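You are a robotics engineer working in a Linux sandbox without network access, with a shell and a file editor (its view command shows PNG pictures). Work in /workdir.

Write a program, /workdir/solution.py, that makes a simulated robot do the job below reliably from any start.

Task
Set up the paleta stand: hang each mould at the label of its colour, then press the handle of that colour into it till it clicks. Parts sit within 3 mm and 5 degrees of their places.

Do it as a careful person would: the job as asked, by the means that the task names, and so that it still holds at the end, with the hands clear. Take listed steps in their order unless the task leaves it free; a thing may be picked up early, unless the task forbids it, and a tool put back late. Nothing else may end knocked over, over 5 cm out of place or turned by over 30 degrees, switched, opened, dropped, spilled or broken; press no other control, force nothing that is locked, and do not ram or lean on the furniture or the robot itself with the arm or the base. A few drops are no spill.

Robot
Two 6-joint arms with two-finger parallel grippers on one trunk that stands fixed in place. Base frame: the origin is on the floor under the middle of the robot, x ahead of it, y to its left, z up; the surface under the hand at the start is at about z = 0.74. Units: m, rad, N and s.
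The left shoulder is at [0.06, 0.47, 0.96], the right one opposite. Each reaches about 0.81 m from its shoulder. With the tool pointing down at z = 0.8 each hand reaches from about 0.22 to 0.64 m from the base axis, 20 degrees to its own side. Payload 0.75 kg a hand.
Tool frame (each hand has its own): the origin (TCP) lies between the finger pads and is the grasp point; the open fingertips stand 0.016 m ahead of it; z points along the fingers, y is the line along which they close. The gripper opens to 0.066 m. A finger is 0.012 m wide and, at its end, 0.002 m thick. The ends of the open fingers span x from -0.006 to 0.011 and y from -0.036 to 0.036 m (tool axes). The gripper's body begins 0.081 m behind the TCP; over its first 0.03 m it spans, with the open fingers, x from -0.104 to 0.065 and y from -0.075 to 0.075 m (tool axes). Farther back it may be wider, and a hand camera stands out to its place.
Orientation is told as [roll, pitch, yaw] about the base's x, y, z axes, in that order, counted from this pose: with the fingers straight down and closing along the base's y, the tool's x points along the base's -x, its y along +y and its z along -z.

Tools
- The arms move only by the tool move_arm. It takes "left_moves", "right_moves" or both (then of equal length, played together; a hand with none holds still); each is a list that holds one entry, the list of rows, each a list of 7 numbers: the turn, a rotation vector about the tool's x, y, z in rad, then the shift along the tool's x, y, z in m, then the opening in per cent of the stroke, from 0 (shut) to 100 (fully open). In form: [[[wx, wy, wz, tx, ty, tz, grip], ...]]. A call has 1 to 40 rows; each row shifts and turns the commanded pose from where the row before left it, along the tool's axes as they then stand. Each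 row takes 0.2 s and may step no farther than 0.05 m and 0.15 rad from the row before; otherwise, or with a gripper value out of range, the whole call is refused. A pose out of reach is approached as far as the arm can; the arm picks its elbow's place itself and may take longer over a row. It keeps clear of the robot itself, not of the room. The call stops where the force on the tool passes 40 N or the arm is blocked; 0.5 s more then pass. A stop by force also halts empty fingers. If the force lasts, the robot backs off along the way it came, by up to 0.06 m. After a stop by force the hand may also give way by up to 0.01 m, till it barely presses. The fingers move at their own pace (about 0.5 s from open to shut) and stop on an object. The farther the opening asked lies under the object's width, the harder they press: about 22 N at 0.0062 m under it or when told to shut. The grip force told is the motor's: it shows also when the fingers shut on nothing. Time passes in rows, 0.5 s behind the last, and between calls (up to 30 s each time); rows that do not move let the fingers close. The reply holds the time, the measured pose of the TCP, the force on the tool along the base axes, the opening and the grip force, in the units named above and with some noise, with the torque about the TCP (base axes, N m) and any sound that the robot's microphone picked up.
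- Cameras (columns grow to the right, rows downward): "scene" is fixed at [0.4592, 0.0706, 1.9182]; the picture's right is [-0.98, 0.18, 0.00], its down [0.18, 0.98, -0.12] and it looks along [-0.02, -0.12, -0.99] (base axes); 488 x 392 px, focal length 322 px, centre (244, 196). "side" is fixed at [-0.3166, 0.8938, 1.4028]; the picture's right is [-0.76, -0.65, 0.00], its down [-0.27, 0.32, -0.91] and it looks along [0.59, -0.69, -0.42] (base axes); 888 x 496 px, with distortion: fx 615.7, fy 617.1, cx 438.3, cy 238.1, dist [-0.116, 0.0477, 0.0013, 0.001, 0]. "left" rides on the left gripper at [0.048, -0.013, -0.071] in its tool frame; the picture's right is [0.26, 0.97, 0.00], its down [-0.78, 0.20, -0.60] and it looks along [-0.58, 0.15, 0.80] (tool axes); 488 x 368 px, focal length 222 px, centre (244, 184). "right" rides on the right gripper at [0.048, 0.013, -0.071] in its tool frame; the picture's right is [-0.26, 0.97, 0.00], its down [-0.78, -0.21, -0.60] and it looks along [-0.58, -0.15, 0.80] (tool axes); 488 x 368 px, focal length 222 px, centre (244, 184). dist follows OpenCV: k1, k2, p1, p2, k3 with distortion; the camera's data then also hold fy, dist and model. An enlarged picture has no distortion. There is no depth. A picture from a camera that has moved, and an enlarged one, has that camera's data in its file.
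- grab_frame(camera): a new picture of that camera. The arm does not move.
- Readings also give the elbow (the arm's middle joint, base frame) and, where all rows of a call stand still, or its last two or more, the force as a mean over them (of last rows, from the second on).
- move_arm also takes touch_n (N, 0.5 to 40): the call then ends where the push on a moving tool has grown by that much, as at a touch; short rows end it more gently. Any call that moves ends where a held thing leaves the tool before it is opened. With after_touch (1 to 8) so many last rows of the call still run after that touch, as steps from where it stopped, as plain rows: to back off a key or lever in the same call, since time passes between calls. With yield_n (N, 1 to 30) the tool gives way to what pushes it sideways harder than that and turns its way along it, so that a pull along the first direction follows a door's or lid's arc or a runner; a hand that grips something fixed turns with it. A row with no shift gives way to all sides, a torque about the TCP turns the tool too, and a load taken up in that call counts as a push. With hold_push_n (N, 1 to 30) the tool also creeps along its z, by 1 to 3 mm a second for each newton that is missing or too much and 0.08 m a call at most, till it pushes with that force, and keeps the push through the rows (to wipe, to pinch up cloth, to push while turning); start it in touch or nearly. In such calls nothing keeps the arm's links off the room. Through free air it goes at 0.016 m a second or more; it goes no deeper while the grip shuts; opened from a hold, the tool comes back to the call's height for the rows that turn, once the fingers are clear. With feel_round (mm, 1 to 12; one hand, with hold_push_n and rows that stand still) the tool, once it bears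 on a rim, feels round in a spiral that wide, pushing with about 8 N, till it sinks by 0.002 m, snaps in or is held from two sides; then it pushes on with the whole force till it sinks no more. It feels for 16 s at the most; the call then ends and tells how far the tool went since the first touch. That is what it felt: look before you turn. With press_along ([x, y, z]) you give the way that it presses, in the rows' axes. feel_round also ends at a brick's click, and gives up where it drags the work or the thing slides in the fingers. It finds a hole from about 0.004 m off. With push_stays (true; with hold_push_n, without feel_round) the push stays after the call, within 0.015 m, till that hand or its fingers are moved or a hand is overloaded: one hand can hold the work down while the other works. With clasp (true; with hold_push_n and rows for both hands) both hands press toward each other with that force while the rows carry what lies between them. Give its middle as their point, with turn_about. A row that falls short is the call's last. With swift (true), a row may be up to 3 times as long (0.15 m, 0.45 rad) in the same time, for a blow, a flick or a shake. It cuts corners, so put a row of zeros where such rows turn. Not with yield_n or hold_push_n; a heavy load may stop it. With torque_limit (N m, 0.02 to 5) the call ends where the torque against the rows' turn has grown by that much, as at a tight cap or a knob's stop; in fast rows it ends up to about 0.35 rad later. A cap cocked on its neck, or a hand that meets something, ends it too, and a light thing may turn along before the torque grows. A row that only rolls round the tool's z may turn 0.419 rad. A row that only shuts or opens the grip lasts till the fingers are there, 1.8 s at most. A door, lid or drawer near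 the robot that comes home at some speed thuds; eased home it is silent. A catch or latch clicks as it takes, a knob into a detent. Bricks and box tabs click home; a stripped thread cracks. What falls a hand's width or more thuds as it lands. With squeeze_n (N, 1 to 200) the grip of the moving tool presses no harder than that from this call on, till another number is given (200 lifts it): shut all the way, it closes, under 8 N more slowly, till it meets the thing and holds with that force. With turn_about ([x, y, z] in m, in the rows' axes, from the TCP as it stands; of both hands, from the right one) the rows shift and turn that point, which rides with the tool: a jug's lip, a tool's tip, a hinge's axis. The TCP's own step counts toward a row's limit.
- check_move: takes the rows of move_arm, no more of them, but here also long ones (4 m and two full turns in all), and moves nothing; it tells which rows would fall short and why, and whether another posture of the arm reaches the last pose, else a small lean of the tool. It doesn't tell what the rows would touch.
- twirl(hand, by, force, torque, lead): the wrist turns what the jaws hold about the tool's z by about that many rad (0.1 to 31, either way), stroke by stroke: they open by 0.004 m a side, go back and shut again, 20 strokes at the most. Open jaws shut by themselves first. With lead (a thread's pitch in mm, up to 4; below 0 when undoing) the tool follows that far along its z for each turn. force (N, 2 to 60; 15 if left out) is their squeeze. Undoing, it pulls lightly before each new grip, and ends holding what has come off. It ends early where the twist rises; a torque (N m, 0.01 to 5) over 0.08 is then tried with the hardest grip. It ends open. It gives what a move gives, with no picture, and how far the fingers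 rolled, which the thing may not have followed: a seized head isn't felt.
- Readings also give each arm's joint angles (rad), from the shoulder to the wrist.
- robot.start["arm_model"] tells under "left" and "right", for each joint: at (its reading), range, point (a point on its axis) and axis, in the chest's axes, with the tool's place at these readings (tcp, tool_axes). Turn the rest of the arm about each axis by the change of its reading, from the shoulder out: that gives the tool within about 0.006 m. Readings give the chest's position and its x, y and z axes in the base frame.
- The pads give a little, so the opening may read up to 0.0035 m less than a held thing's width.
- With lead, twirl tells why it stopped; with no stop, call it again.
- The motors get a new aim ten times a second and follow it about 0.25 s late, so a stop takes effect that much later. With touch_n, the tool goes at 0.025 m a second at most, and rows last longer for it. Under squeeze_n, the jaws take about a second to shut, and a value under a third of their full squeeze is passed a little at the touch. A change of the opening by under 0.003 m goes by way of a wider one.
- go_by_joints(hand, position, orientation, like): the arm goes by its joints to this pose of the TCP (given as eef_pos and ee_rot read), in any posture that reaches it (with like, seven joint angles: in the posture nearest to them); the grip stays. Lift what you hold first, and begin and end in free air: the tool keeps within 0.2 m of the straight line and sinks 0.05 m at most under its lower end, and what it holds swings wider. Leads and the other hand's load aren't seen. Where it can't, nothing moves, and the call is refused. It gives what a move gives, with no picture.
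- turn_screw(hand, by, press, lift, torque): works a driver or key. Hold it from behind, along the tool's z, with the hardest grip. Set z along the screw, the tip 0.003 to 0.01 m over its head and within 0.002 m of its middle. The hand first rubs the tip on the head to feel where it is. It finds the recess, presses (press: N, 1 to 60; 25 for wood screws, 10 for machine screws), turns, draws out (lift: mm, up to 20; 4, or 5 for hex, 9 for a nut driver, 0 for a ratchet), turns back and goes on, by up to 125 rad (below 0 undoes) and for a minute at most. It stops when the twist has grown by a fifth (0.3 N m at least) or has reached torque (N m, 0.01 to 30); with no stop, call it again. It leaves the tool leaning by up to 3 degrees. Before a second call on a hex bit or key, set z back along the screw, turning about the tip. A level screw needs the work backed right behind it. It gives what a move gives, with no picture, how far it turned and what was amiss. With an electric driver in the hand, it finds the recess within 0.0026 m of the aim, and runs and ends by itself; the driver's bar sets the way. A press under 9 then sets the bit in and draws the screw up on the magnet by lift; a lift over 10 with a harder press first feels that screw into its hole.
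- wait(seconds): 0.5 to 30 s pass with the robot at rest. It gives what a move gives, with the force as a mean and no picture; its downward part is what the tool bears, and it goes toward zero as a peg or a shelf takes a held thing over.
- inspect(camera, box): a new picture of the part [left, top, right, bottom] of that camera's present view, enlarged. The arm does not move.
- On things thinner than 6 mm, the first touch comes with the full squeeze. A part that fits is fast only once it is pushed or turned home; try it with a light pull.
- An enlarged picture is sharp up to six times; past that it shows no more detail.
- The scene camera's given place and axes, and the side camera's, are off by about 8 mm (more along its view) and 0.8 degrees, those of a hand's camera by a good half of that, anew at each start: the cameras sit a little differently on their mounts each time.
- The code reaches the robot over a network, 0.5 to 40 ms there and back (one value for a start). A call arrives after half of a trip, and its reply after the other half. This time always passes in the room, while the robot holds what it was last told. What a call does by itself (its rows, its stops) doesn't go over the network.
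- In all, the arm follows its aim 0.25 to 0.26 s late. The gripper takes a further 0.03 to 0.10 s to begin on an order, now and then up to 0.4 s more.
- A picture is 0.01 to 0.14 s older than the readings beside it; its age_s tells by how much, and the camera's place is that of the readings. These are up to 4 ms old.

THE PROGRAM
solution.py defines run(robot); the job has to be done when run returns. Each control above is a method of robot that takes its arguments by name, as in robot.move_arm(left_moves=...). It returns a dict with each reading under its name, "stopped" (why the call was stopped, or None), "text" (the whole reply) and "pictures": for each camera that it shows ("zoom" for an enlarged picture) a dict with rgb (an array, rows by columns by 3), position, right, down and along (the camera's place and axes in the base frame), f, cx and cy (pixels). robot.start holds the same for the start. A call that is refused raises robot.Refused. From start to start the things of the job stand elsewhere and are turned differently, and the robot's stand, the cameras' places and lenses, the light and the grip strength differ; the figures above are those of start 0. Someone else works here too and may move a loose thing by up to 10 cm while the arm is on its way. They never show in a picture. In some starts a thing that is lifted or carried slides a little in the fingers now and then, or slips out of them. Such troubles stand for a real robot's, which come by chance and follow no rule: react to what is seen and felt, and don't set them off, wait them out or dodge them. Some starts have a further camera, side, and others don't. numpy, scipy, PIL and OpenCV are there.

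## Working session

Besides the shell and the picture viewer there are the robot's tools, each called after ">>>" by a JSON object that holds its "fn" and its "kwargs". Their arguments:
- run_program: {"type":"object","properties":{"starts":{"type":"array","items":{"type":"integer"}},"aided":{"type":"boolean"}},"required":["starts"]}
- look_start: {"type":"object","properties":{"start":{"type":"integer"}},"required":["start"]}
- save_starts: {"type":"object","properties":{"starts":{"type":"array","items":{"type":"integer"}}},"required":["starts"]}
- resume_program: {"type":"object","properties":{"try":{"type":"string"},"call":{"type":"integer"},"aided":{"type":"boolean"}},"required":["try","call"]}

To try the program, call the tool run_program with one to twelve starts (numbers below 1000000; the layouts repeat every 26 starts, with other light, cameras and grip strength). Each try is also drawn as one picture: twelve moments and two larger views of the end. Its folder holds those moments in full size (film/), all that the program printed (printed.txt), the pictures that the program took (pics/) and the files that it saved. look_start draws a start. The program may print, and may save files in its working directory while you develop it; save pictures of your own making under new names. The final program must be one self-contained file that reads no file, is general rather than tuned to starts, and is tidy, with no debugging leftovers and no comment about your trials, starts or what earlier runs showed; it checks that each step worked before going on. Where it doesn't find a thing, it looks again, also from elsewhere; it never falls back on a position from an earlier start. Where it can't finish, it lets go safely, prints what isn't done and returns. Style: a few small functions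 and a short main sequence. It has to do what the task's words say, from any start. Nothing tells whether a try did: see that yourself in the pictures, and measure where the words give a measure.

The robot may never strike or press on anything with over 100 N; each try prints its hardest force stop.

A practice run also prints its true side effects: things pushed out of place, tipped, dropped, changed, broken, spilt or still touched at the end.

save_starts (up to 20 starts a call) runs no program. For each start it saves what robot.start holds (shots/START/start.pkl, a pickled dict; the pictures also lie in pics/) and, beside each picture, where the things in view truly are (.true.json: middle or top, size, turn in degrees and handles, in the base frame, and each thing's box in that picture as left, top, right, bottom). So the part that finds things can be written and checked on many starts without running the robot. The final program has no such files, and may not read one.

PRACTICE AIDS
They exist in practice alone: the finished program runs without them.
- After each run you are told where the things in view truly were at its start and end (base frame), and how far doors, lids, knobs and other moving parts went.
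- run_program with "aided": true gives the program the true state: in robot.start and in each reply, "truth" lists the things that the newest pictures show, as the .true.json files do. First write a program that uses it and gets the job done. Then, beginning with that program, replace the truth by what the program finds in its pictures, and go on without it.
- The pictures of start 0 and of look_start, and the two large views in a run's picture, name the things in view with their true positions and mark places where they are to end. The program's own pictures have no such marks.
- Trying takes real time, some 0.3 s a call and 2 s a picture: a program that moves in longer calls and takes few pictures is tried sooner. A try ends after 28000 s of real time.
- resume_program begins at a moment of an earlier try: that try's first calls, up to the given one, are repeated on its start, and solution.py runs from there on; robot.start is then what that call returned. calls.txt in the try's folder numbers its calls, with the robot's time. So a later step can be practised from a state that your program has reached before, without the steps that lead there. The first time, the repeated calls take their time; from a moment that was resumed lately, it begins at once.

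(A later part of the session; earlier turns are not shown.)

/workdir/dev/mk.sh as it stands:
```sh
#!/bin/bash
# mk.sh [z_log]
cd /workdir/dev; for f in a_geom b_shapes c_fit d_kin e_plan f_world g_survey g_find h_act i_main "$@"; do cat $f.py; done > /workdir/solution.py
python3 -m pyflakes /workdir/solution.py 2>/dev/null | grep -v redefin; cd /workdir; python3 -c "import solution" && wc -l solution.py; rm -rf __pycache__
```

```bash
cd /workdir/dev && cat f_world.py g_survey.py g_find.py
```

```text
# ---------------------------------------------------------------- the table and what is on it

class Thing:
    """A shape with its colour and, once it has been seen, its pose."""

    def __init__(self, shape, colour=None, name=""):
        self.shape, self.colour, self.name = shape, colour, name
        self.pose = self.carrier = None
        self.seen_close, self.troubles, self.picks = False, 0, 0

    def middle(self):
        return self.pose @ shift(*self.shape.centre)

    def camera(self):
        return self.pose

    def motion(self, point):
        return lever(self.middle()[:3, 3], point)

    def correct(self, step):
        if self.pose is not None:
            self.pose = nudged(self.middle(), step) @ shift(*-self.shape.centre)


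class World:
    """The arms, the scene camera and the things, with one covariance for all that is unsure about them."""

    def __init__(self, robot):
        self.robot, self.arms, self.chance = robot, [Arm(robot, side) for side in SHOULDER], np.random.default_rng(0)
        self.stand, self.holder = Thing(STAND, None, "stand"), Thing(HOLDER, None, "holder")
        self.board, self.leaflet = Thing(BOARD, None, "board"), Thing(LEAFLET, "white", "leaflet")
        self.moulds = {colour: Thing(MOULD, colour, f"{colour} mould") for colour in COLOURS}
        self.handles = {colour: Thing(HANDLE, colour, f"{colour} handle") for colour in COLOURS}
        self.parts = [*self.moulds.values(), *self.handles.values()]
        self.things = [self.leaflet, self.stand, self.holder, self.board, *self.parts]
        self.task, self.overview = self.stand, None
        self.eye = Thing(Shape([block(-1, 1, -1, 1, -1, 1)]))
        owners = [*self.arms, self.eye, *self.things]
        ends = np.cumsum([0] + [9 if owner in self.arms else 6 for owner in owners])
        self.span = {owner: slice(a, b) for owner, a, b in zip(owners, ends, ends[1:])}
        self.doubt = np.zeros((ends[-1], ends[-1]))
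        for arm in self.arms:
            self.loosen(arm, np.diag(np.r_[rad([1, 1.2, 1.2, 2.5, 2.5, 2.5]), [3 * MM] * 3] ** 2))
        self.eye.pose = camera_pose(robot.start["pictures"]["scene"])
        self.loosen(self.eye, spread(0.6, (6, 6, 14), self.eye.pose))
        self.set_table(0.3, -0.62)

    def set_table(self, front, right):
        """Takes the table's edges; a wall may stand at its right end and a loaded table at its left."""
        self.front, self.right, self.left = front, right, right + TABLE_LENGTH
        top = TABLE / MM
        self.fixed = [(Shape([solid], spacing=1), np.eye(4)) for solid in (
            block(0, 1200, -900, 900, 600, top - 2), block(-300, 187, -630, 630, 700, 835),
            block(-60, 165, 365, 575, 830, 850), block(-60, 165, -575, -365, 830, 850),
            block(-20, 135, 400, 540, 830, 1010), block(-20, 135, -540, -400, 830, 1010),
            block(-220, -90, -60, 60, 830, 2000), block(-500, 1200, -1000, right / MM - 15, 0, 2000),
            block(200, 1200, self.left / MM + 20, 1200, 600, top + 55))]

    def on_table(self, points, margin):
        x, y = points[..., 0], points[..., 1]
        return (x > self.front + margin) & (y > self.right + margin) & (y < self.left - margin)

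    def placed(self, but=None):
        """Shapes and poses of the things that stand somewhere, all but one."""
        return [(t.shape, t.pose) for t in self.things if t is not but and t.pose is not None]

    def obstacles(self, but=None):
        return self.fixed + self.placed(but)

    def seat(self, part):
        """Where a part belongs: a mould in its slot, a handle on its mould."""
        mould = self.moulds[part.colour]
        return mould.pose if part is not mould and mould.carrier else self.stand.pose @ SEATS[part.colour]

    def in_seat(self, part):
        return self.stand.pose is not None and min(
            miss(part.pose @ way, self.seat(part)) for way in (np.eye(4), HALF_TURN)) < 3.5 * MM

    def riders(self, thing):
        return [part for part in self.parts if part.carrier is thing]

    def fasten(self, part):
        """Takes a part to be in its seat, so that it goes wherever the stand goes."""
        part.carrier = self.stand
        self.place(part, self.stand.pose @ SEATS[part.colour], spread(0.6, (0.5, 0.5, 0.3), self.stand.pose), self.stand)

    def loosen(self, owner, doubt):
        """Adds to the doubt about an arm or a thing, and about all that this thing carries."""
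        effect = np.eye(len(self.doubt))[:, self.span[owner]]
        for rider in self.riders(owner):
            effect[self.span[rider]] = owner.motion(rider.middle()[:3, 3])
        self.doubt += effect @ doubt @ effect.T

    def place(self, thing, pose, doubt, by=None):
        """Gives a thing a new pose, which has that doubt of its own and shares the doubt of what it is placed by."""
        thing.pose = pose
        mixing = np.eye(len(self.doubt))
        mixing[self.span[thing]] = 0
        if by is not None:
            mixing[self.span[thing], self.span[by]] = by.motion(thing.middle()[:3, 3])
        self.doubt = mixing @ self.doubt @ mixing.T
        self.doubt[self.span[thing], self.span[thing]] += doubt
        for rider in self.riders(thing):
            self.fasten(rider)

    def forget(self, thing):
        for lost in (thing, *self.riders(thing)):
            lost.pose, lost.seen_close = None, False
        thing.carrier = None

    def relation(self, eye, thing):
        """How all that is unsure shifts a thing as one camera sees it."""
        rows = np.zeros((6, len(self.doubt)))
        rows[:, self.span[thing]], rows[:, self.span[eye]] = np.eye(6), -eye.motion(thing.middle()[:3, 3])
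        return rows

    def aim_view(self, view, eye, but=None):
        """Puts the view at its camera's place, with all that may hide a thing from it."""
        view.pose, view.hiders = eye.camera(), self.placed(but)
        for arm in self.arms if eye is self.eye else [eye]:
            view.hiders += arm.fingers(arm.tool()) + (arm.body() if eye is self.eye else [])
            if arm.load not in (None, but):
                view.hiders.append((arm.load.shape, arm.tool() @ arm.grip))

    def compare(self, eye, view, thing, starts=60):
        """Fits a thing in a view, as far from its pose as the doubts allow."""
        self.aim_view(view, eye, thing)
        rows = self.relation(eye, thing)
        return fit(view, thing.shape, thing.colour, thing.pose, rows @ self.doubt @ rows.T, starts)

    def accept(self, eye, thing, found):
        """Takes a fit as true: the cameras and the things share out the error as their doubts say."""
        rows, seen = self.relation(eye, thing), inv(eye.camera()) @ found.pose
        doubt = rows @ self.doubt @ rows.T
        gain = self.doubt @ rows.T @ inv(doubt)
        step = gain @ gap(thing.middle(), found.pose @ shift(*thing.shape.centre))
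        self.doubt -= gain @ (doubt - found.doubt) @ gain.T
        for owner, span in self.span.items():
            owner.correct(step[span])
        thing.pose = eye.camera() @ seen


def overview(robot):
    """The scene camera's picture, with the table in it put together from enlarged pictures."""
    picture = robot.grab_frame(camera="scene")["pictures"]["scene"]
    view = View(picture)
    times = int(np.clip(round(norm(view.pose[:3, 3] - [0.45, 0, TABLE]) / view.f / MM), 2, 4))
    grid = np.array([[x, y, TABLE] for x in np.arange(0.24, 0.75, 0.02) for y in np.arange(-0.62, 0.5, 0.02)])
    pixels, tile = view.project(grid), view.size / times
    rgb = cv2.resize(picture["rgb"], None, fx=times, fy=times, interpolation=cv2.INTER_CUBIC)
    for corner in np.unique(pixels[view.inside(pixels)] // tile, axis=0) * tile:
        box = np.r_[corner, np.minimum(corner + tile, view.size)].tolist()
        zoom = robot.inspect(camera="scene", box=box)["pictures"]["zoom"]
        scale = times * view.f / zoom["f"]
        to_whole = np.c_[np.eye(2) * scale, (view.centre + 0.5) * times - 0.5 - View(zoom).centre * scale]
        back = cv2.warpAffine(rgb, to_whole, zoom["rgb"].shape[1::-1], flags=cv2.WARP_INVERSE_MAP)
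        evened = (zoom["rgb"] * np.median((back + 1.0) / (zoom["rgb"] + 1.0), axis=(0, 1))).clip(0, 255).astype(np.uint8)
        cv2.warpAffine(evened, to_whole, rgb.shape[1::-1], rgb, cv2.INTER_LINEAR, cv2.BORDER_TRANSPARENT)
    return {**picture, "rgb": rgb, **{key: picture[key] * times for key in ("f", "cx", "cy")}}


def table_edges(view):
    """Where the table's front edge and its right end lie."""
    xs, ys = np.arange(0.15, 0.8, 0.005), np.arange(-0.9, 0.75, 0.005)
    pixels = view.project(np.stack(np.broadcast_arrays(xs[:, None], ys, TABLE), -1))
    rgb, seen = sample(view.rgb, pixels) + 0.03, view.inside(pixels)
    warmth = np.median((rgb[..., 0] - rgb[..., 2])[:, abs(ys + 0.1) < 0.45], axis=1)
    front = xs[(warmth > 0.7 * np.percentile(warmth, 75)).argmax()]
    change = np.minimum(norm(np.log(rgb[:, 4:] / rgb[:, :-4]), axis=2), 0.25) * seen[:, 4:] * seen[:, :-4]
    steps, span = change[xs > front].sum(0) / (seen[xs > front, 2:-2].sum(0) + 10), round(TABLE_LENGTH / 0.005)
    return front, ys[2 + (steps[:-span] + steps[span:]).argmax()]


# ---------------------------------------------------------------- finding things

def upright(height, axis=X, degrees=0):
    return shift(0, 0, TABLE + height * MM) @ turn(axis * rad(degrees))


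FLAT, FIRM, LEANING = spread((0.05, 0.05, 5), (10, 10, 0.2)), spread((1.5, 1.5, 6), (6, 6, 1.5)), spread(8, (6, 6, 5))
STANCES = {
    **{shape: [(upright(0), FLAT)] for shape in (STAND, HOLDER, BOARD)},
    LEAFLET: [(upright(0, X, 63), spread(3, (15, 15, 3)))],
    MOULD: [*((pose, FIRM) for pose in (*RESTS[MOULD], upright(88), upright(0, X, 180))),
            (shift(0, 0, 0.008) @ lying(MOULD, X, 90), spread((4, 4, 6), (6, 6, 4)))],
    HANDLE: [*((pose, FIRM) for pose in (*RESTS[HANDLE], upright(85.5))),
             *((pose, LEANING) for pose in (lying(HANDLE, X, 90), lying(HANDLE, X, 105), lying(HANDLE, Y, 90), upright(66),
                                            upright(66, X, 15), upright(66, Y, 15)))],
}


def paint(canvas, view, points, value, warp=lambda pixels: pixels):
    if (apply(inv(view.pose), points)[:, 2] > 0).any():
        pixels = warp(view.project(points)).clip(-4000, 4000)
        cv2.fillConvexPoly(canvas, cv2.convexHull((pixels * 16).astype(np.int32)), value, shift=4)


def evidence(world, view, thing, colour):
    """For each pixel: up to 1 where a colour shows that nothing else explains, -1 where it is plainly absent."""
    unsure = 0.85 * np.max([view.mask(other) for other in COLOURS], 0) * (colour == "teal") - 1
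    for shape, pose in view.hiders:
        for solid in shape.solids:
            if apply(pose, solid)[:, 2].max() > TABLE + 0.015:
                paint(unsure, view, apply(pose, solid), -0.15)
    explained = np.zeros(unsure.shape, np.uint8)
    others = [(t, t.pose) for t in world.things if thing not in (t, t.carrier) and t.pose is not None]
    for other, pose in others + [(arm.load, arm.tool() @ arm.grip) for arm in world.arms if arm.load]:
        alike = other.colour == colour or other is world.leaflet or (other is world.stand and colour == "white")
        for points in other.shape.solids if alike else [p for p, tint in other.shape.outlines if tint == colour]:
            paint(explained, view, apply(pose, points), 1)
    return np.where(cv2.dilate(explained, np.ones((5, 5))), np.float32(-0.15), np.maximum(2 * view.mask(colour) - 1, unsure))


def patches(world, view, image, radius, count=6):
    """The places over the table round which the most evidence lies, at most one within that radius."""
    xs, ys = np.arange(world.front, 0.95, 0.002), np.arange(world.right, world.left - 0.04, 0.002)
    points = np.stack(np.broadcast_arrays(xs[:, None], ys, TABLE + 0.03), -1)
    pixels = view.project(points)
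    density = cv2.GaussianBlur(sample(image, pixels).clip(0) * view.inside(pixels), (0, 0), 0.3 * radius / 0.002)
    spots, least = [], max(0.01, 0.05 * density.max())
    while density.max() > least and len(spots) < count:
        spots.append(points.reshape(-1, 3)[density.argmax()])
        density[norm(points - spots[-1], axis=2) < 0.9 * radius] = 0
    return spots


def layers(world, thing, colour):
    """The faces and solids of a thing that show a colour (1), and those that may hide it (0), in painting order."""
    faces = [(points, 1) for points, tint in thing.shape.outlines if tint == colour]
    if not faces:
        return [(solid, 1) for solid in thing.shape.solids]
    above = [(solid, 0) for solid in thing.shape.solids if solid[:, 2].max() > faces[0][0][0, 2] + MM]
    riders = [(apply(SEATS[part.colour], solid), 1) for part in world.riders(thing) if part.colour == colour
              for solid in part.shape.solids if solid[:, 2].min() > -0.03]
    return faces + above + riders


def stencil(view, painted, pose, warp):
    """Where a thing in this pose shows a colour (1), with a fringe in which it should not (below 0)."""
    canvas = np.zeros((69, 69), np.float32)
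    for points, value in painted:
        paint(canvas, view, apply(pose, points), value, warp)
    return 1.4 * canvas - 0.4 * cv2.dilate(canvas, np.ones((5, 5)))


def candidates(world, view, thing, count=16):
    """The stances (pose and doubt), among all there are, in which a thing's colours best match the picture."""
    shape, ranked = thing.shape, []
    colours = [thing.colour] if thing.colour else [tint for _, tint in shape.outlines if tint not in (None, "white")]
    images = {colour: evidence(world, view, thing, colour) for colour in colours}
    for spot in patches(world, view, np.max(list(images.values()), 0), shape.radius):
        middle = view.project(spot)
        scale = 28 * norm(spot - view.pose[:3, 3]) / view.f / shape.radius
        warp = np.c_[np.eye(2) * scale, 54 - middle * scale]
        crops = {colour: cv2.warpAffine(cv2.blur(image, (int(1 / scale) + 1,) * 2), warp, (109, 109), borderValue=-0.15)
                 for colour, image in images.items()}
        for stance, doubt in STANCES[shape]:
            found = []
            for angle in rad(np.arange(0, 360, 7.5)):
                pose = turn(Z * angle) @ stance
                centre = apply(pose, shape.centre)
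                pose = shift(*view.on_level(middle, centre[2]) - centre) @ pose
                scores = sum(cv2.matchTemplate(crop, stencil(
                    view, layers(world, thing, colour), pose, lambda pixels: (pixels - middle) * scale + 34), cv2.TM_CCORR)
                    for colour, crop in crops.items())
                _, score, _, corner = cv2.minMaxLoc(scores)
                there = view.on_level(middle + (np.array(corner) - 20) / scale, centre[2])
                found.append((score, shift(*there - apply(pose, shape.centre)) @ pose, doubt))
            ranked += [f for k, f in enumerate(found) if f[0] > max(found[k - 1][0], found[(k + 1) % len(found)][0], 0)]
    return [item[1:] for item in sorted(ranked, key=lambda item: -item[0])[:count]]


def merit(world, thing, found):
    """Counts outline that was found, less what is missing and how far a part would float or be sunk."""
    astray = 0
    if thing.shape in PART_POINTS:
        points = apply(found.pose, PART_POINTS[thing.shape])
        clear = distance(points, [item for item in world.obstacles() if item[0] not in PART_POINTS])
        stick = (PART_POINTS[thing.shape][:, 2] < -6 * MM) & (thing.shape is HANDLE)
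        astray = max(clear.min(), -clear[~stick].min(), TABLE - points[:, 2].min(), 2 * MM)
    return found.score() - astray / MM


def detect(world, eye, view, thing):
    """Looks for a thing all over a view. Gives the best fit's merit, the fit and the stance that it started from."""
    def attempt(pose, doubt, starts):
        world.place(thing, pose, doubt)
        found = world.compare(eye, view, thing, starts)
        thing.correct(gap(thing.middle(), found.pose @ shift(*thing.shape.centre)) * [0, 0, 1, 1, 1, 0])
        return merit(world, thing, found) + 0.06 * found.found * (doubt is FIRM), found, (thing.pose, doubt)

    doubt, poses = world.doubt.copy(), [t.pose for t in world.things]
    world.aim_view(view, eye, thing)
    stances = candidates(world, view, thing)
    if thing in world.parts and world.stand.pose is not None and (thing.shape is MOULD or world.moulds[thing.colour].carrier):
        stances.append((world.seat(thing), spread(4, 3)))
    tries = sorted((attempt(*stance, 24) for stance in stances), key=lambda t: -t[0])
    tries += [attempt(*stance, 60) for _, _, stance in tries[:3]]
    world.doubt = doubt
    for other, pose in zip(world.things, poses):
        other.pose = pose
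    return max(tries, key=lambda t: t[0], default=(-np.inf, None, None))


def track(world, eye, view, thing):
    """Fits a thing where it is thought to be or, if that is plainly better, as if it had been nudged from there."""
    here, doubt = world.compare(eye, view, thing), world.doubt.copy()
    if here.share() < 0.85 and here.due > 20 and not thing.carrier:
        world.loosen(thing, LEANING if thing in world.parts else FLAT)
        nudged_fit = world.compare(eye, view, thing)
        if nudged_fit.share() > here.share() + 0.08 and nudged_fit.score() > here.score() + 6:
            return nudged_fit
        world.doubt = doubt
    return here


def locate(world, eye, view, thing):
    """Confirms a thing's pose in a view, or finds the thing anew, or forgets a pose that is plainly wrong.

    A part in its seat is given up only if it is plainly seen elsewhere. Tells whether the thing was seen.
    """
    here = None if thing.pose is None else track(world, eye, view, thing)
    enough = 0.45 if thing.carrier else 0.6 if thing.seen_close and eye is world.eye else 0.8
    if here is None or (here.due > 20 and here.share() < enough):
        mark, found, stance = detect(world, eye, view, thing)
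        needed = 10 if here is None else max(merit(world, thing, here), 25 * bool(thing.carrier)) + 15
        if mark > needed and found.share() > 0.62 and not (thing.carrier and norm(gap(thing.pose, found.pose)[3:]) < 0.02):
            thing.carrier, thing.seen_close, here = None, False, found
            world.place(thing, *stance)
    if here is not None and here.share() > 0.5 and here.found > 12:
        world.accept(eye, thing, here)
        if thing.shape is MOULD and not thing.carrier and world.in_seat(thing):
            world.fasten(thing)
        return True
    if here is not None and here.share() < 0.4 and here.due > 30 and not thing.carrier:
        world.forget(thing)
    return False
```

```bash
cd /workdir/dev && cat h_act.py i_main.py
```

```text
# ---------------------------------------------------------------- looking with a hand

def find_mount(arm, picture):
    """Finds where the camera truly sits on the hand, from the fingers in its picture."""
    fingers = Shape([FINGER[0] * [1, side, 1] + Y * side * arm.told("opening") / 2 for side in (1, -1)], spacing=2 * MM)
    fingers.weight *= fingers.points[:, 2] > -26 * MM
    doubt = spread(0.3, (3.5, 3.5, 8), arm.told_mount, fingers.centre)
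    found = fit(View(picture, arm.told_mount), fingers, "black", np.eye(4), doubt, 200)
    if found.share() > 0.7:
        arm.mount = inv(found.pose) @ arm.told_mount


def check_load(arm, world, view):
    """Finds how the load sits between the fingers, where it may have slid or swung."""
    part, tool = arm.load, arm.tool()
    pinch, held = tool @ shift(*FINGERTIP - 5 * MM * Z), tool @ arm.grip
    world.aim_view(view, arm, part)

    def attempt(swing, size):
        guess = pinch @ turn(Y * rad(swing)) @ inv(pinch) @ held
        doubt = spread(np.multiply((1, 2, 1), size), (1.3 * size, 0.6, 1.3 * size), pinch, apply(guess, part.shape.centre))
        return fit(view, part.shape, part.colour, guess, doubt)

    found = attempt(0, 1)
    if found.share() < 0.9:
        found = max(found, attempt(0, 4), key=lambda f: f.score() + 4 * (f is found))
    if found.share() < 0.75:
        found = max([found, *(attempt(swing, 4) for swing in (-18, 18, -36, 36, -55, 55, -75, 75))],
                    key=lambda f: f.score() * (f.share() > found.share() + 0.1 or f is found) + 10 * (f is found))
    if found.share() < 0.45:
        raise Trouble(f"the {part.name} is not seen in the hand")
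    arm.grip = inv(tool) @ found.pose
    return found


def allow_for_motion(arm, world):
    """Adds the doubt that comes with the arm's motion since its last look, and with what it may have touched."""
    moved = min(norm(arm.joints - arm.looked_from), 1.5)
    world.loosen(arm, np.diag(np.r_[rad([0.1, 0.1, 0.1, 0.3, 0.3, 0.3]), [1 * MM] * 3] ** 2) * (0.1 + moved))
    arm.looked_from = arm.joints
    points = apply(arm.tool(), np.vstack([HAND_POINTS + HAND_OPENS * arm.told("opening"), load_points(arm)]))
    touched = {t.carrier or t for t in world.things if t.pose is not None and distance(points, [(t.shape, t.pose)]).min() < 6 * MM}
    for thing in touched:
        world.loosen(thing, spread(1, 0.7) if thing in world.parts else spread((0.1, 0.1, 0.5), (1.5, 1.5, 0.1)))


def load_points(arm):
    return apply(arm.grip, PART_POINTS[arm.load.shape]) if arm.load else np.zeros((0, 3))


def look(arm, world, target=None, picture=None):
    """Brings the arm's offsets, the things in view and its load's place in the hand into line with a new picture."""
    view = View(picture or arm.picture())
    allow_for_motion(arm, world)
    for thing in world.things[1:]:
        if thing is not target and thing.pose is not None and norm(thing.middle()[:3, 3] - arm.camera()[:3, 3]) < 0.45:
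            found = world.compare(arm, view, thing)
            if found.due > 40 and found.share() > 0.78:
                world.accept(arm, thing, found)
                thing.seen_close |= found.share() > 0.88
    if target:
        expected = target.middle()
        locate(world, arm, view, target)
        if target.pose is None or miss(expected, target.middle()) > 0.015:
            raise Trouble(f"the {target.name} is not where it was")
        target.seen_close = True
    if arm.load:
        check_load(arm, world, view)
    return view


# ---------------------------------------------------------------- moving

CLEARANCE = 0.02
PARKED = {"left": np.array([0.6, -0.62, 1.85, 0, 2.0, 0]), "right": np.array([-0.3, -0.62, 1.85, 0, 2.0, 0])}


def route(arm, world, goal):
    """Joint readings that lead to the goal clear of everything, with a load always over the table.

    Near its two ends the way may be as tight as they are.
    """
    obstacles, opening, load = world.obstacles(), max(arm.opening, arm.told("opening")), load_points(arm)
    ends = np.array([arm.joints, goal])
    tips, had = arm.frames(ends)[-1][:, :3, 3], room(arm, ends, opening, obstacles, 2 * CLEARANCE, load)

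    @functools.lru_cache(None)
    def free(a, b):
        joints = np.linspace(a, b, 2 + int(abs(np.subtract(b, a)) @ [35, 35, 30, 12, 14, 8]))
        points = arm.frames(joints)[-1][:, :3, 3]
        away = norm(points[:, None] - tips, axis=2)
        needed = np.minimum((had - MM + 0.2 * away).min(1), CLEARANCE)
        over = world.on_table(points, 0.02) | (away.min(1) < 0.06) | (not arm.load)
        out = outreach(joints).min() > min(LEAST_OUTREACH, outreach(ends).min() - MM)
        return out and over.all() and (room(arm, joints, opening, obstacles, 2 * CLEARANCE, load) > needed).all()

    def vias(end, size):
        tool = arm.frames(end)[-1]
        lifts = world.chance.uniform([-0.12, -0.12, 0.03], [0.12, 0.12, 0.25], (6, 3)) * size
        raised = arm.solve(np.array([shift(*lift) @ tool for lift in lifts]))[int(end[4] < 0)]
        bent = end + world.chance.uniform([-0.3, -1.1, -0.6, 0, -0.5, 0], [0.3, -0.1, 0.7, 0, 0.5, 0], (6, 6)) * size
        points = [end, *raised[abs(raised - end).max(1) < 1.5], *np.clip(bent, *(LIMITS + [[0.05], [-0.05]]))]
        return list(map(tuple, points))

    for size in (0.4, 0.7, 1, 0.5, 1, 1):
        ways = [list(dict.fromkeys([tuple(ends[0]), a, b, tuple(goal)]))
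                for a, b in itertools.product(vias(ends[0], size), vias(goal, size))]
        for way in sorted(ways, key=lambda way: abs(np.diff(way, axis=0) * [3, 3, 2, 1, 1, 1]).max(1, initial=0).sum()):
            legs = list(zip(way, way[1:]))
            if all(free(*leg) for leg in legs[:1] + legs[:0:-1]):
                return np.array(way[1:])
    raise Trouble(f"the {arm.side} arm finds no free way")


def park(arm, world):
    if abs(arm.joints - PARKED[arm.side]).max() > 0.15:
        arm.swing(route(arm, world, PARKED[arm.side]))


def travel(arm, world, goal):
    for other in world.arms:
        if other is not arm:
            park(other, world)
    arm.swing(route(arm, world, goal))


def viewpoint(arm, world, point):
    """The best found of the places from which the hand's camera sees a point: a mark, and the joint readings."""
    tips, rolls = world.chance.normal(0, 0.3, (2, 600)), world.chance.uniform(-np.pi, np.pi, 600)
    away = world.chance.uniform(0.19, 0.33, 600)
    cameras = spin(0, tips[0]) @ spin(1, tips[1]) @ spin(2, rolls) @ turn(X * np.pi)
    cameras[:, :3, 3] = point - cameras[:, :3, 2] * away[:, None]
    marks, joints = reach(arm, cameras @ turn(-0.25 * X) @ inv(arm.mount), 0 * Z)
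    joints = joints[:, 2]
    marks -= 15 * away + 2 * norm(tips, axis=0) + 0.3 * abs(joints - arm.joints).sum(1)
    sight = point + (cameras[:, None, :3, 3] - point) * np.linspace(0.15, 0.8, 20)[:, None]
    marks -= 3 * (distance(sight, world.placed(), 0.01).min(1) < 3 * MM)
    able = np.flatnonzero(np.isfinite(marks))
    able = able[room(arm, joints[able], OPEN, world.obstacles(), 0.04, load_points(arm)) > 0.035]
    return max(zip(marks[able], joints[able]), key=lambda item: item[0], default=(-np.inf, None))


def peek(world, point):
    """Takes the hand that can do it best to where it sees a point, and looks. Gives the arm and its view."""
    mark, joints, arm = max(((*viewpoint(arm, world, point), arm) for arm in world.arms), key=lambda item: item[0])
    if joints is None:
        raise Trouble("no hand can look there")
    arm.opening = OPEN
    travel(arm, world, joints)
    return arm, look(arm, world)


def approach(arm, world, tool, lift, stroke, target):
    """Travels to a stroke of the work at a tool pose (a function), stopping short of it to look."""
    def strokes():
        mark, joints = reach(arm, tool()[None], lift)
        if not np.isfinite(mark[0]):
            raise Trouble(f"the {arm.side} arm cannot get there")
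        return joints[0]

    near = strokes()[stroke]
    poses = [shift(0, 0, up) @ arm.frames(near)[-1] @ shift(0, 0, -back) for back in (0.06, 0.03, 0) for up in (0.06, 0.03, 0)]
    joints = arm.solve(np.array(poses))[int(near[4] < 0)]
    joints = joints[abs(joints - near).max(1) < 0.9]
    travel(arm, world, joints[room(arm, joints, arm.opening, world.obstacles(), 0.035, load_points(arm)).round(4).argmax()])
    look(arm, world, target)
    travel(arm, world, strokes()[stroke])


def settle(arm, world, goal, within, target):
    """Moves and looks in turn till the tool is that close to its goal: a function, as it shifts with what is seen."""
    upward = 0.3 if arm.load else 0.7
    for attempt in range(4):
        arm.glide(goal(), within, upward)
        look(arm, world, target)
        if miss(arm.tool(), goal(), upward) < (1.3 + 0.3 * attempt) * within:
            return
    if miss(arm.tool(), goal(), upward) > 3 * within:
        raise Trouble(f"the {arm.side} hand does not get into place")


# ---------------------------------------------------------------- handling

def holds(arm):
    return abs(arm.told("opening") + MM - arm.width) < 4.5 * MM


def best_opening(arm, world, part, way):
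    """The opening that leaves most play round the part without coming close to anything else."""
    joints = reach(arm, (part.pose @ way.grasp)[None], 0 * Z)[1][0, :3]

    def mark(opening):
        return (room(arm, joints, opening, [(part.shape, part.pose)], 0.01).min() + 0.1 * opening
                + 3 * room(arm, joints, opening, world.obstacles(part), 6 * MM).min())

    return max(np.minimum(way.width + np.arange(9, 26, 4) * MM, OPEN), key=mark)


def pick(world, part, way):
    """Takes hold of a part as planned and lifts it clear."""
    arm, lift = way.arm, way_out(part, world.obstacles(part))
    arm.opening = best_opening(arm, world, part, way)
    approach(arm, world, lambda: part.pose @ way.grasp, lift, 0, part)
    look(arm, world, part)
    if not rate_pick(arm, part, Grasps(way.grasp[None], np.array([way.width]), 0), world.obstacles(part))[0] > way.pick_mark - 8:
        raise Trouble(f"there is less room at the {part.name} than it seemed")
    for back, within in ((0.016, 2 * MM), (0, 1.5 * MM)):
        settle(arm, world, lambda: part.pose @ way.grasp @ shift(0, 0, -back), within, part)
    lift, opening, arm.width = way_out(part, world.obstacles(part)), arm.opening, way.width
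    arm.set_opening(0)
    if not holds(arm):
        arm.set_opening(opening)
        raise Trouble(f"the fingers missed the {part.name}")
    off = gap(np.eye(4), inv(arm.tool()) @ part.pose @ way.grasp)
    arm.load, arm.grip = part, nudged(np.eye(4), off * [0, 1, 0, 1, 0, 1]) @ inv(way.grasp)
    arm.deliveries, part.picks = 0, part.picks + 1
    world.forget(part)
    arm.shift_by(lift)
    look(arm, world)


def lower(arm, world, place, stages, target):
    """Brings the load over a place (a function that gives its pose) and down by stages (height, how exactly)."""
    def tool(height=0):
        return shift(0, 0, height) @ place() @ inv(arm.grip)

    approach(arm, world, tool, Z * stages[0][0], 4, target)
    look(arm, world, target)
    for height, within in stages:
        if miss(arm.tool(), tool(height), 0.3) > within:
            settle(arm, world, lambda: tool(height), within, target)
    return tool


def let_go(arm, world):
    """Opens the fingers a little, draws them back along themselves and looks."""
    part, pose = arm.load, arm.tool() @ arm.grip
    arm.load = None
    world.place(part, pose, spread(4, 3), arm)
    arm.set_opening(arm.width + 7 * MM)
    arm.shift_by(-BACK * arm.tool()[:3, 2])


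def lay_down(arm, world, rest):
    part = arm.load
    tool = lower(arm, world, lambda: rest, [(OVER_REST, 8 * MM), (0.012, 3 * MM)], None)
    arm.follow(arm.line(tool(1.5 * MM)))
    let_go(arm, world)
    world.place(part, rest, spread(6, (5, 5, 2)), arm)
    look(arm, world, part)


def hang(arm, world, way):
    """Lowers the mould in the hand into its slot and checks that it hangs there."""
    mould = arm.load
    tool = lower(arm, world, lambda: world.seat(mould) @ way, [(OVER_SEAT - 6 * MM, 2.2 * MM), (0.03, 1.3 * MM)], world.stand)
    arm.creep(tool(3 * MM))
    let_go(arm, world)
    world.place(mould, world.seat(mould), spread(2, 2), world.stand)
    look(arm, world, mould)
    if not mould.carrier:
        raise Trouble(f"the {mould.name} is not seen to hang straight")


def press(arm, world, way):
    """Lowers the handle in the hand into its mould and presses till it clicks."""
    handle, arm.clicked = arm.load, False
    tool = lower(arm, world, lambda: world.seat(handle) @ way, [(OVER_SEAT - 4 * MM, 4 * MM), (0.025, 1.3 * MM)], world.stand)
    arm.glide(tool(0.011), MM, 0.3)
    path = arm.line(tool(-0.016), 2 * MM)
    for piece in [path[:5], *path[5:, None]]:
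        arm.follow(piece)
        if arm.clicked:
            arm.send([arm.at_ease()])
            let_go(arm, world)
            world.fasten(handle)
            return look(arm, world, handle)
        if (arm.tool() - arm.frames(piece[-1])[-1])[2, 3] > 9 * MM:
            break
    raise Trouble(f"the {handle.name} did not click")


def deliver(arm, world, rest=None):
    """Takes the part in the hand to its seat if it can go there now; else lays it down, by choice at this rest."""
    part = arm.load
    arm.deliveries += 1
    held = Grasps(inv(arm.grip)[None], np.array([arm.width]), np.zeros(1))
    marks = rate_seat(arm, world, part, held)[:, 0]
    if rest is None and marks.max() > -16 and part in due_parts(world) and arm.deliveries < 4:
        return (hang if part.shape is MOULD else press)(arm, world, (np.eye(4), HALF_TURN)[marks.argmax()])
    if rest is None or rate(arm, rest @ held.poses, held.widths + 6 * MM, Z * OVER_REST, world.obstacles())[0] < -12:
        rest = best_rest(arm, world, part, held, held.marks)[2]
    if rest is None:
        raise Trouble(f"there is no place to lay the {part.name} down")
    lay_down(arm, world, rest)


# ---------------------------------------------------------------- the job

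def loose(world):
    """The things that are in no hand."""
    return [thing for thing in world.things if all(thing is not arm.load for arm in world.arms)]


def due_parts(world):
    """The parts whose turn it is: the moulds, and when these hang, their handles."""
    todo = [part for part in world.parts if not part.carrier and part.troubles + part.picks < 16]
    return [p for p in todo if p.shape is MOULD] or [p for p in todo if world.moulds[p.colour].carrier]


def survey(world):
    """Checks all things in a new overview, and looks for those that are missing."""
    for arm in world.arms:
        if not arm.load:
            park(arm, world)
    view = View(overview(world.robot), world.eye.pose)
    world.set_table(*table_edges(view))
    for thing in loose(world):
        covered = thing.shape is MOULD and world.handles[thing.colour].carrier
        if not (covered or thing.carrier and thing.pose is None):
            locate(world, world.eye, view, thing)
    for thing in loose(world):
        if thing.pose is None and not thing.carrier:
            locate(world, world.eye, view, thing)
    world.overview = view


def search(world, thing):
    """Looks with the hands for a thing, most of all where the scene camera cannot see."""
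    spots = world.chance.uniform([world.front, -0.62, TABLE + 0.02], [0.7, 0.45, TABLE + 0.02], (400, 3))
    world.aim_view(world.overview, world.eye)
    unseen = world.overview.hidden(spots) | ~world.overview.inside(world.overview.project(spots))
    odds = (unseen + 0.05) * (distance(spots, world.placed()) > 0.005) + 1e-6
    for _ in range(8):
        spot = spots[world.chance.choice(len(spots), p=odds / odds.sum())]
        arm, view = peek(world, spot)
        if locate(world, arm, view, thing):
            return
        odds[view.inside(view.project(spots), 40) & ~view.hidden(spots)] *= 0.02
    raise Trouble(f"the {thing.name} is not to be seen")


def examine(world, thing):
    """Makes sure of a thing's pose by a close look."""
    if thing.pose is None:
        search(world, thing)
    elif not thing.seen_close:
        locate(world, *peek(world, thing.middle()[:3, 3]), thing)
    if thing.pose is None:
        raise Trouble(f"the {thing.name} is not where it seemed to be")
    thing.seen_close = True


def get_ready(world):
    """Moves the arms out of the scene camera's way, finds the things, and sets the hands' cameras right."""
    for arm in world.arms:
        find_mount(arm, world.robot.start["pictures"][arm.side])
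        arm.sync(arm.joints + [0, -0.1, 0, 0, 0.1, 0])
        arm.follow([PARKED[arm.side]])
    survey(world)
    for arm in world.arms:
        latest = arm.reply
        arm.read(world.robot.start)
        look(arm, world, picture=world.robot.start["pictures"][arm.side])
        arm.read(latest)


def boxed_in(world):
    """The handles that can be reached now but could hardly be once all moulds hang."""
    hung = [(MOULD, world.seat(mould)) for mould in world.moulds.values() if not mould.carrier]

    def ease(handle, more):
        return max(rate_pick(arm, handle, GRASPS[HANDLE], world.obstacles(handle) + more).max() for arm in world.arms)

    return [handle for handle in world.handles.values() if hung and handle.pose is not None and not handle.troubles + handle.picks
            and distance(handle.middle()[:3, 3], hung, 0.15) < 0.15 and ease(handle, hung) < min(-6, ease(handle, []) - 3)]


def next_step(world):
    """Takes one part one step nearer to its seat."""
    for arm in world.arms:
        if arm.load:
            world.task = arm.load
            if world.stand.pose is None:
                locate(world, arm, look(arm, world), world.stand)
            return deliver(arm, world)
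    for world.task in (world.stand, *world.parts):
        if not world.task.carrier and world.task.troubles < 2:
            examine(world, world.task)
    early, plans = boxed_in(world), []
    for world.task in early or sorted(due_parts(world), key=lambda part: part.troubles + (0, -1, 0, 2)[min(part.picks, 3)]):
        examine(world, world.task)
        plans.append((plan(world, world.task, not early), world.task))
        if plans[-1][0].mark > -9:
            break
    way, world.task = max(plans, key=lambda item: item[0].mark - 5 * item[1].troubles)
    if not np.isfinite(way.mark):
        raise Trouble(f"the {world.task.name} cannot be grasped")
    pick(world, world.task, way)
    deliver(way.arm, world, way.rest)


def back_off(arm, world):
    """Takes a hand out from between the things, and notes whether it still holds its load."""
    if arm.load and not holds(arm):
        arm.load = None
    if arm.load:
        arm.load.pose = arm.tool() @ arm.grip
        lift, arm.load.pose = way_out(arm.load, world.obstacles(arm.load)), None
    else:
        lift = -BACK * arm.tool()[:3, 2]
    if room(arm, arm.joints[None], arm.opening, world.obstacles(), CLEARANCE, load_points(arm))[0] < CLEARANCE:
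        arm.shift_by(lift)


def recover(world):
    for arm in world.arms:
        with contextlib.suppress(Trouble, world.robot.Refused):
            back_off(arm, world)
    with contextlib.suppress(Trouble, world.robot.Refused):
        survey(world)


def run(robot):
    world = World(robot)
    get_ready(world)
    for _ in range(60):
        try:
            if not due_parts(world):
                survey(world)
                if not due_parts(world):
                    break
            next_step(world)
        except (Trouble, robot.Refused) as trouble:
            print(trouble)
            world.task.troubles += 1
            recover(world)
    for part in world.parts:
        if not part.carrier:
            print(f"not done: the {part.name}")
```

```bash
cd /workdir/dev && cat z_log.py t_det.py pl1.py rw.py par.sh lg.sh lib.py truth.py; ./mk.sh z_log
```

```text
import pickle,time,traceback,sys,builtins
np.set_printoptions(precision=1,suppress=True,linewidth=200)
def dg(v): return np.r_[np.degrees(v[:3]),v[3:]*1000].round(1)
LOG=[];TXT=[];STATE={}
def say(*a): TXT.append(' '.join(map(str,a)))
def print(*a,**k):
    say('!!',*a);builtins.print('L%d'%len(LOG),*[str(x)[:90] for x in a],**k);STATE['n']=STATE.get('n',0)+1
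    if STATE['n']>=10 and isinstance(a[0],Exception): raise RuntimeError('too many')
def ab(t): return ''.join(w[0] for w in t.name.split()) if ' ' in t.name else t.name[:2]
FITS=[]
_compare=World.compare
def compare(self,eye,view,thing,starts=60):
    f=_compare(self,eye,view,thing,starts)
    if not STATE.get('det') and f.due>20: FITS.append('%s:%d/%d'%(ab(thing),f.found,f.due))
    return f
World.compare=compare
_detect=detect
def detect(world,eye,view,thing):
    STATE['det']=1
    try: r=_detect(world,eye,view,thing)
    finally: STATE['det']=0
    FITS.append('[%s %s]'%(ab(thing),'%d/%d m%d'%(r[1].found,r[1].due,r[0]) if r[1] else '-'));return r
_check=check_load
def check_load(arm,world,view):
    g=arm.grip;f=_check(arm,world,view);FITS.append('load:%d/%d d%s'%(f.found,f.due,dg(gap(g,inv(arm.tool())@f.pose))));return f
def rel(world,arm,truth):
    T={t['name']:t for t in truth};out=''
    p=arm.load or world.task
    if p.shape not in PART_POINTS or world.stand.pose is None: return ''
    t=T.get(p.name.replace(' ',' paleta '));s=T.get('paleta stand')
    P=arm.tool()@arm.grip if arm.load else p.pose
    if t is None or P is None: return ''
    c=apply(P,p.shape.centre);e=(c-t['centre'])*1000
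    out='E%s tilt %.0f/%.0f'%(e.round(0),np.degrees(np.arccos(np.clip(P[2,2],-1,1))),t['tilt'])
    if s is not None and arm.load: out+=' rel%s'%(e-(world.stand.middle()[:3,3]-s['centre'])*1000).round(0)
    return out
def snapshot(world,pic,pose,arm=None,truth=None):
    LOG.append(dict(truth=truth,pic={**pic,'rgb':cv2.imencode('.jpg',pic['rgb'],[1,97,cv2.IMWRITE_JPEG_SAMPLING_FACTOR,cv2.IMWRITE_JPEG_SAMPLING_FACTOR_444])[1]},cam=pose,poses={t.name:t.pose for t in world.things},doubt=world.doubt.astype('f4'),table=(world.front,world.right),
      side=arm and arm.side,tool=arm and arm.tool(),load=arm and arm.load and arm.load.name,grip=arm and arm.grip,opening=arm and float(arm.told('opening')),joints=arm and arm.joints,offsets=arm and arm.offsets.copy(),mount=arm and arm.mount))
_look=look
def look(arm,world,target=None,picture=None):
    if len(LOG)>260: raise RuntimeError('too long')
    reply={} if picture else arm.robot.grab_frame(camera=arm.side);p=picture or reply['pictures'][arm.side];before=arm.tool();t0=time.process_time();FITS.clear()
    try: return _look(arm,world,target,p)
    finally:
        snapshot(world,p,arm.camera(),arm,reply.get("truth"))
        say('L%d'%(len(LOG)-1),arm.side[0],'t%.0f'%arm.reply['time_s'],'d',dg(gap(before,arm.tool())),*FITS,rel(world,arm,reply.get('truth',[])),'%.1fs'%(time.process_time()-t0));FITS.clear()
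_overview=overview
def overview(robot): STATE['ov']=_overview(robot);return STATE['ov']
_survey=survey
def survey(world):
    FITS.clear();_survey(world);snapshot(world,STATE['ov'],world.eye.pose);say('L%d'%(len(LOG)-1),'SURVEY',*FITS);FITS.clear()
_examine=examine
def examine(world,thing):
    try: _examine(world,thing)
    finally:
        if FITS: say('  examined',ab(thing),*FITS);FITS.clear()
_follow=Arm.follow
def follow(self,path):
    q0=self.joints
    try: _follow(self,path)
    finally:
        e=gap(self.frames(path[-1])[-1],self.tool())
        say('     mv %s %3.0f err'%(self.side[0],1000*norm(gap(self.frames(q0)[-1],self.tool())[3:])),dg(e),'q',np.round(self.joints,2).tolist() if abs(q0-self.joints).max()>.3 else '','F',self.told('ft_force'),'o%.1f'%(self.told('opening')*1000),*[l[:150] for l in self.reply['text'].split('\n') if not l.startswith(('left','right','chest','time','head','stops so'))])
Arm.follow=follow
def desc(G,wd): return 'w%d p%d'%(wd*1000,np.degrees(np.arccos(np.clip(-G[2,2],-1,1))))+('^' if G[2,0]>0 else 'v')
_pick=pick
def pick(world,part,way):
    s='%s %s%.0f %s%s'%(ab(part),way.arm.side[0],way.mark,desc(way.grasp,way.width),'' if way.rest is None else '>');say('## pick',s,part.middle()[:3,3]*1000);STATE.setdefault('steps',[]).append(s.split()[0]+s.split()[1]+s[-1].strip('^v'))
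    _pick(world,part,way)
def wrap(name):
    f=globals()[name]
    def g(*a,**k):
        say('##',name);return f(*a,**k)
    globals()[name]=g
for n in ('hang','press','lay_down','let_go','recover','peek'): wrap(n)
_run=run
def run(robot):
    t0=time.time()
    try: _run(robot)
    except Exception: say(traceback.format_exc());builtins.print(traceback.format_exc()[-300:])
    builtins.print(' '.join(STATE.get('steps',[])),'| looks',len(LOG),'cpu %.0f real %.0f'%(time.process_time(),time.time()-t0))
    open('log.txt','w').write('\n'.join(TXT));pickle.dump(LOG,open('log.pkl','wb'))
from lib import use
use('a_geom','b_shapes','c_fit','d_kin','e_plan','f_world','g_survey','g_find','truth','dbg')
class Rb: pass
files={int(f[-12:-10])%26:f for f in glob.glob('/workdir/runs/01[456]*/scene.pkl')}
for s in map(int,sys.argv[1:]):
    d=pickle.load(open(files[s],'rb'));rb=Rb();rb.start=pickle.load(open(f'/workdir/shots/{s}/start.pkl','rb'));rb.start['pictures']['scene']=d['scene']
    w=World(rb);v=View(d['scene']);w.set_table(*table_edges(v));t0=time.time();out=[]
    tr={thing_of(w,t['name']):t for t in d['truth']};F={}
    for k in range(2):
      for t in [w.leaflet,*[t for t in w.things if t is not w.leaflet]]:
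        if t.pose is None: F[t]=detect(w,w.eye,v,t),k
    for t,(f,k) in F.items():
        n=''.join(x[0] for x in t.name.split()) if ' ' in t.name else t.name[:2]
        o='%s%s:%.2f'%(n,'*'*k,f.found/(f.due+1e-9))
        if t.pose is None: out.append(o+'NONE');continue
        if t in tr and t is not w.leaflet:
            e=(t.middle()[:3,3]-tr[t]['centre'])*1000
            if t is w.stand: e0=e*[1,1,0]
            e=e-e0;tl=np.degrees(np.arccos(t.pose[2,2]))
            if norm(e[:2])>12 or abs(e[2])>7 or abs(tl-tr[t]['tilt'])>9: o+='(%d %d %d t%d/%d)'%(*e,tl,tr[t]['tilt'])
        if f.found<.8*f.due or len(o)>7: out.append(o)
    print(s,'%.0fs'%(time.time()-t0),' '.join(out),flush=True)
    pickle.dump({'eye':w.eye.pose,'table':table_edges(View(d['scene'],w.eye.pose)),**{t.name:t.pose for t in w.things}},open(f'/workdir/tmp/det{s}.pkl','wb'))
    v.hiders=[];v.pose=w.eye.pose;im=draw(v,w.placed());cv2.imwrite(f'/workdir/tmp/det{s}.png',im[...,::-1])
from lib import use
use('a_geom','b_shapes','c_fit','d_kin','e_plan','f_world','truth','dbg')
class Rb: pass
def mkworld(s):
    rb=Rb();rb.start=pickle.load(open(f'/workdir/shots/{s}/start.pkl','rb'));w=World(rb);P=pickle.load(open(f'/workdir/tmp/det{s}.pkl','rb'))
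    w.set_table(*P['table'])
    for t in w.things: t.pose=P[t.name]
    return w
def desc(G,wd): 
    return 'w%d p%d'%(wd*1000,np.degrees(np.arccos(np.clip(-G[2,2],-1,1))))+('^' if G[2,0]>0 else 'v')
if __name__=='__main__':
  for s in map(int,sys.argv[1:]):
    w=mkworld(s);out=[];t0=time.time()
    for grp in (w.moulds,w.handles):
        for c in ('pink','yellow','green','white'):
            p=grp[c];o=c[0].upper() if grp is w.handles else c[0]
            for k in range(4):
                m,a,G,wd,pl,_=plan(w,p)
                if not np.isfinite(m): o+=' FAIL';break
                o+=' %s%.0f %s'%(a.side[0],m,desc(G,wd))
                if pl is None:break
                p.pose=pl;o+=' >'
            p.pose=w.seat(p);out.append(o)
    print(s,'%.0fs'%(time.time()-t0),' | '.join(out),flush=True)
from lib import use
use('a_geom','b_shapes','c_fit','d_kin','e_plan','f_world','g_survey','g_find','h_act','i_main','dbg')
class Rb: pass
def loadlog(run): return pickle.load(open(sorted(glob.glob(f'/workdir/runs/*{run}/log.pkl'))[-1],'rb'))
def picture(r): return {**r['pic'],'rgb':cv2.imdecode(r['pic']['rgb'],1)}
def restore(L,n):
    rb=Rb();rb.start=pickle.load(open('/workdir/shots/0/start.pkl','rb'));w=World(rb);r=L[n]
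    w.set_table(*r['table']);w.doubt=r['doubt'].astype(float)
    for t in w.things: t.pose=r['poses'][t.name]
    if w.stand.pose is not None:
      for p in w.parts:
        if p.pose is not None and norm(p.pose[:3,3]-(w.stand.pose@SEATS[p.colour])[:3,3])<.004: p.carrier=w.stand
    for a in w.arms:
        q=[x for x in L[:n+1] if x['side']==a.side][-1]
        a.offsets,a.mount,a.grip,a.joints=q['offsets'].copy(),q['mount'],q['grip'],q['joints']
        a.reply=dict(a.reply);a.reply[a.side+'_opening']=q['opening'];a.opening=q['opening'];a.width=q['opening']+.001;a.looked_from=a.joints
        if q is r: a.load=next((t for t in w.things if t.name==r['load']),None);arm=a
        else: a.joints=PARKED[a.side]
    w.eye.pose=[x for x in L[:n+1] if x['side'] is None][-1]['cam']
    return w,(arm if r['side'] else w.eye),View(picture(r),r['cam'])
#!/bin/bash
# par.sh script args... : splits args over two processes
export OMP_NUM_THREADS=1 OPENBLAS_NUM_THREADS=1
s=$1; shift; a=("$@"); h=$(( (${#a[@]}+1)/2 ))
python3 $s "${a[@]:0:$h}" > /workdir/tmp/o1 2>&1 & python3 $s "${a[@]:$h}" > /workdir/tmp/o2 2>&1; wait; cat /workdir/tmp/o1 /workdir/tmp/o2
#!/bin/bash
# lg.sh run from to [nomv]
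f=$(ls -d /workdir/runs/*$1)/log.txt
awk -v a=$2 -v b=$3 '/^L[0-9]+ /{n=substr($1,2)+0} n>=a && n<=b' $f | { if [ -n "$4" ]; then grep -v "^     mv"; else cat; fi; } | sed -E 's/ +/ /g; s/\[ /[/g; s/ \]/]/g; s/-0\. /0 /g; s/\. / /g; s/\.\]/]/g; s/ 0\.[0-9]s$//; s/head pan, tilt: [^]]*]//; s/stops so far: [0-9]*, the hardest at [0-9]* N//; s/the force on the tool passed its limit/F/' | cut -c1-${W:-190}
import sys
def use(*names):
    g=sys._getframe(1).f_globals
    for f in names: exec(compile(open(f'/workdir/dev/{f}.py').read(),f'{f}.py','exec'),g)
def true_pose(t):
    n=t['name'];c=np.array(t['centre']);R=turn(Z*rad(t['yaw']));tilt=t['tilt']
    if 'mould' in n and 'board' not in n: return shift(*c)@R@turn(X*rad(tilt))@shift(0,0,.044)
    if 'paleta handle' in n:
        if tilt>60 and c[2]>.7625 and tilt>107: return shift(*c)@R@turn(Y*rad(tilt))@shift(0,0,.0095)
        return shift(*c)@R@turn(-X*rad(tilt))@shift(0,0,.0095)
    if 'leaflet' in n: return shift(c[0],c[1],TABLE)@R@shift(0,-.096,0)@turn(X*LEAFLET_LEAN)
    return shift(c[0],c[1],TABLE)@R
def thing_of(w,n):
    p=n.split()
    if len(p)==3 and p[1]=='paleta': return (w.moulds if p[2]=='mould' else w.handles)[p[0]]
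    return {'paleta stand':w.stand,'handle holder':w.holder,'mould board':w.board,'paleta leaflet':w.leaflet}.get(n)
def truth_world(w,things):
    for t in things:
        th=thing_of(w,t['name'])
        if th is not None: th.pose=true_pose(t)
1673 solution.py
```

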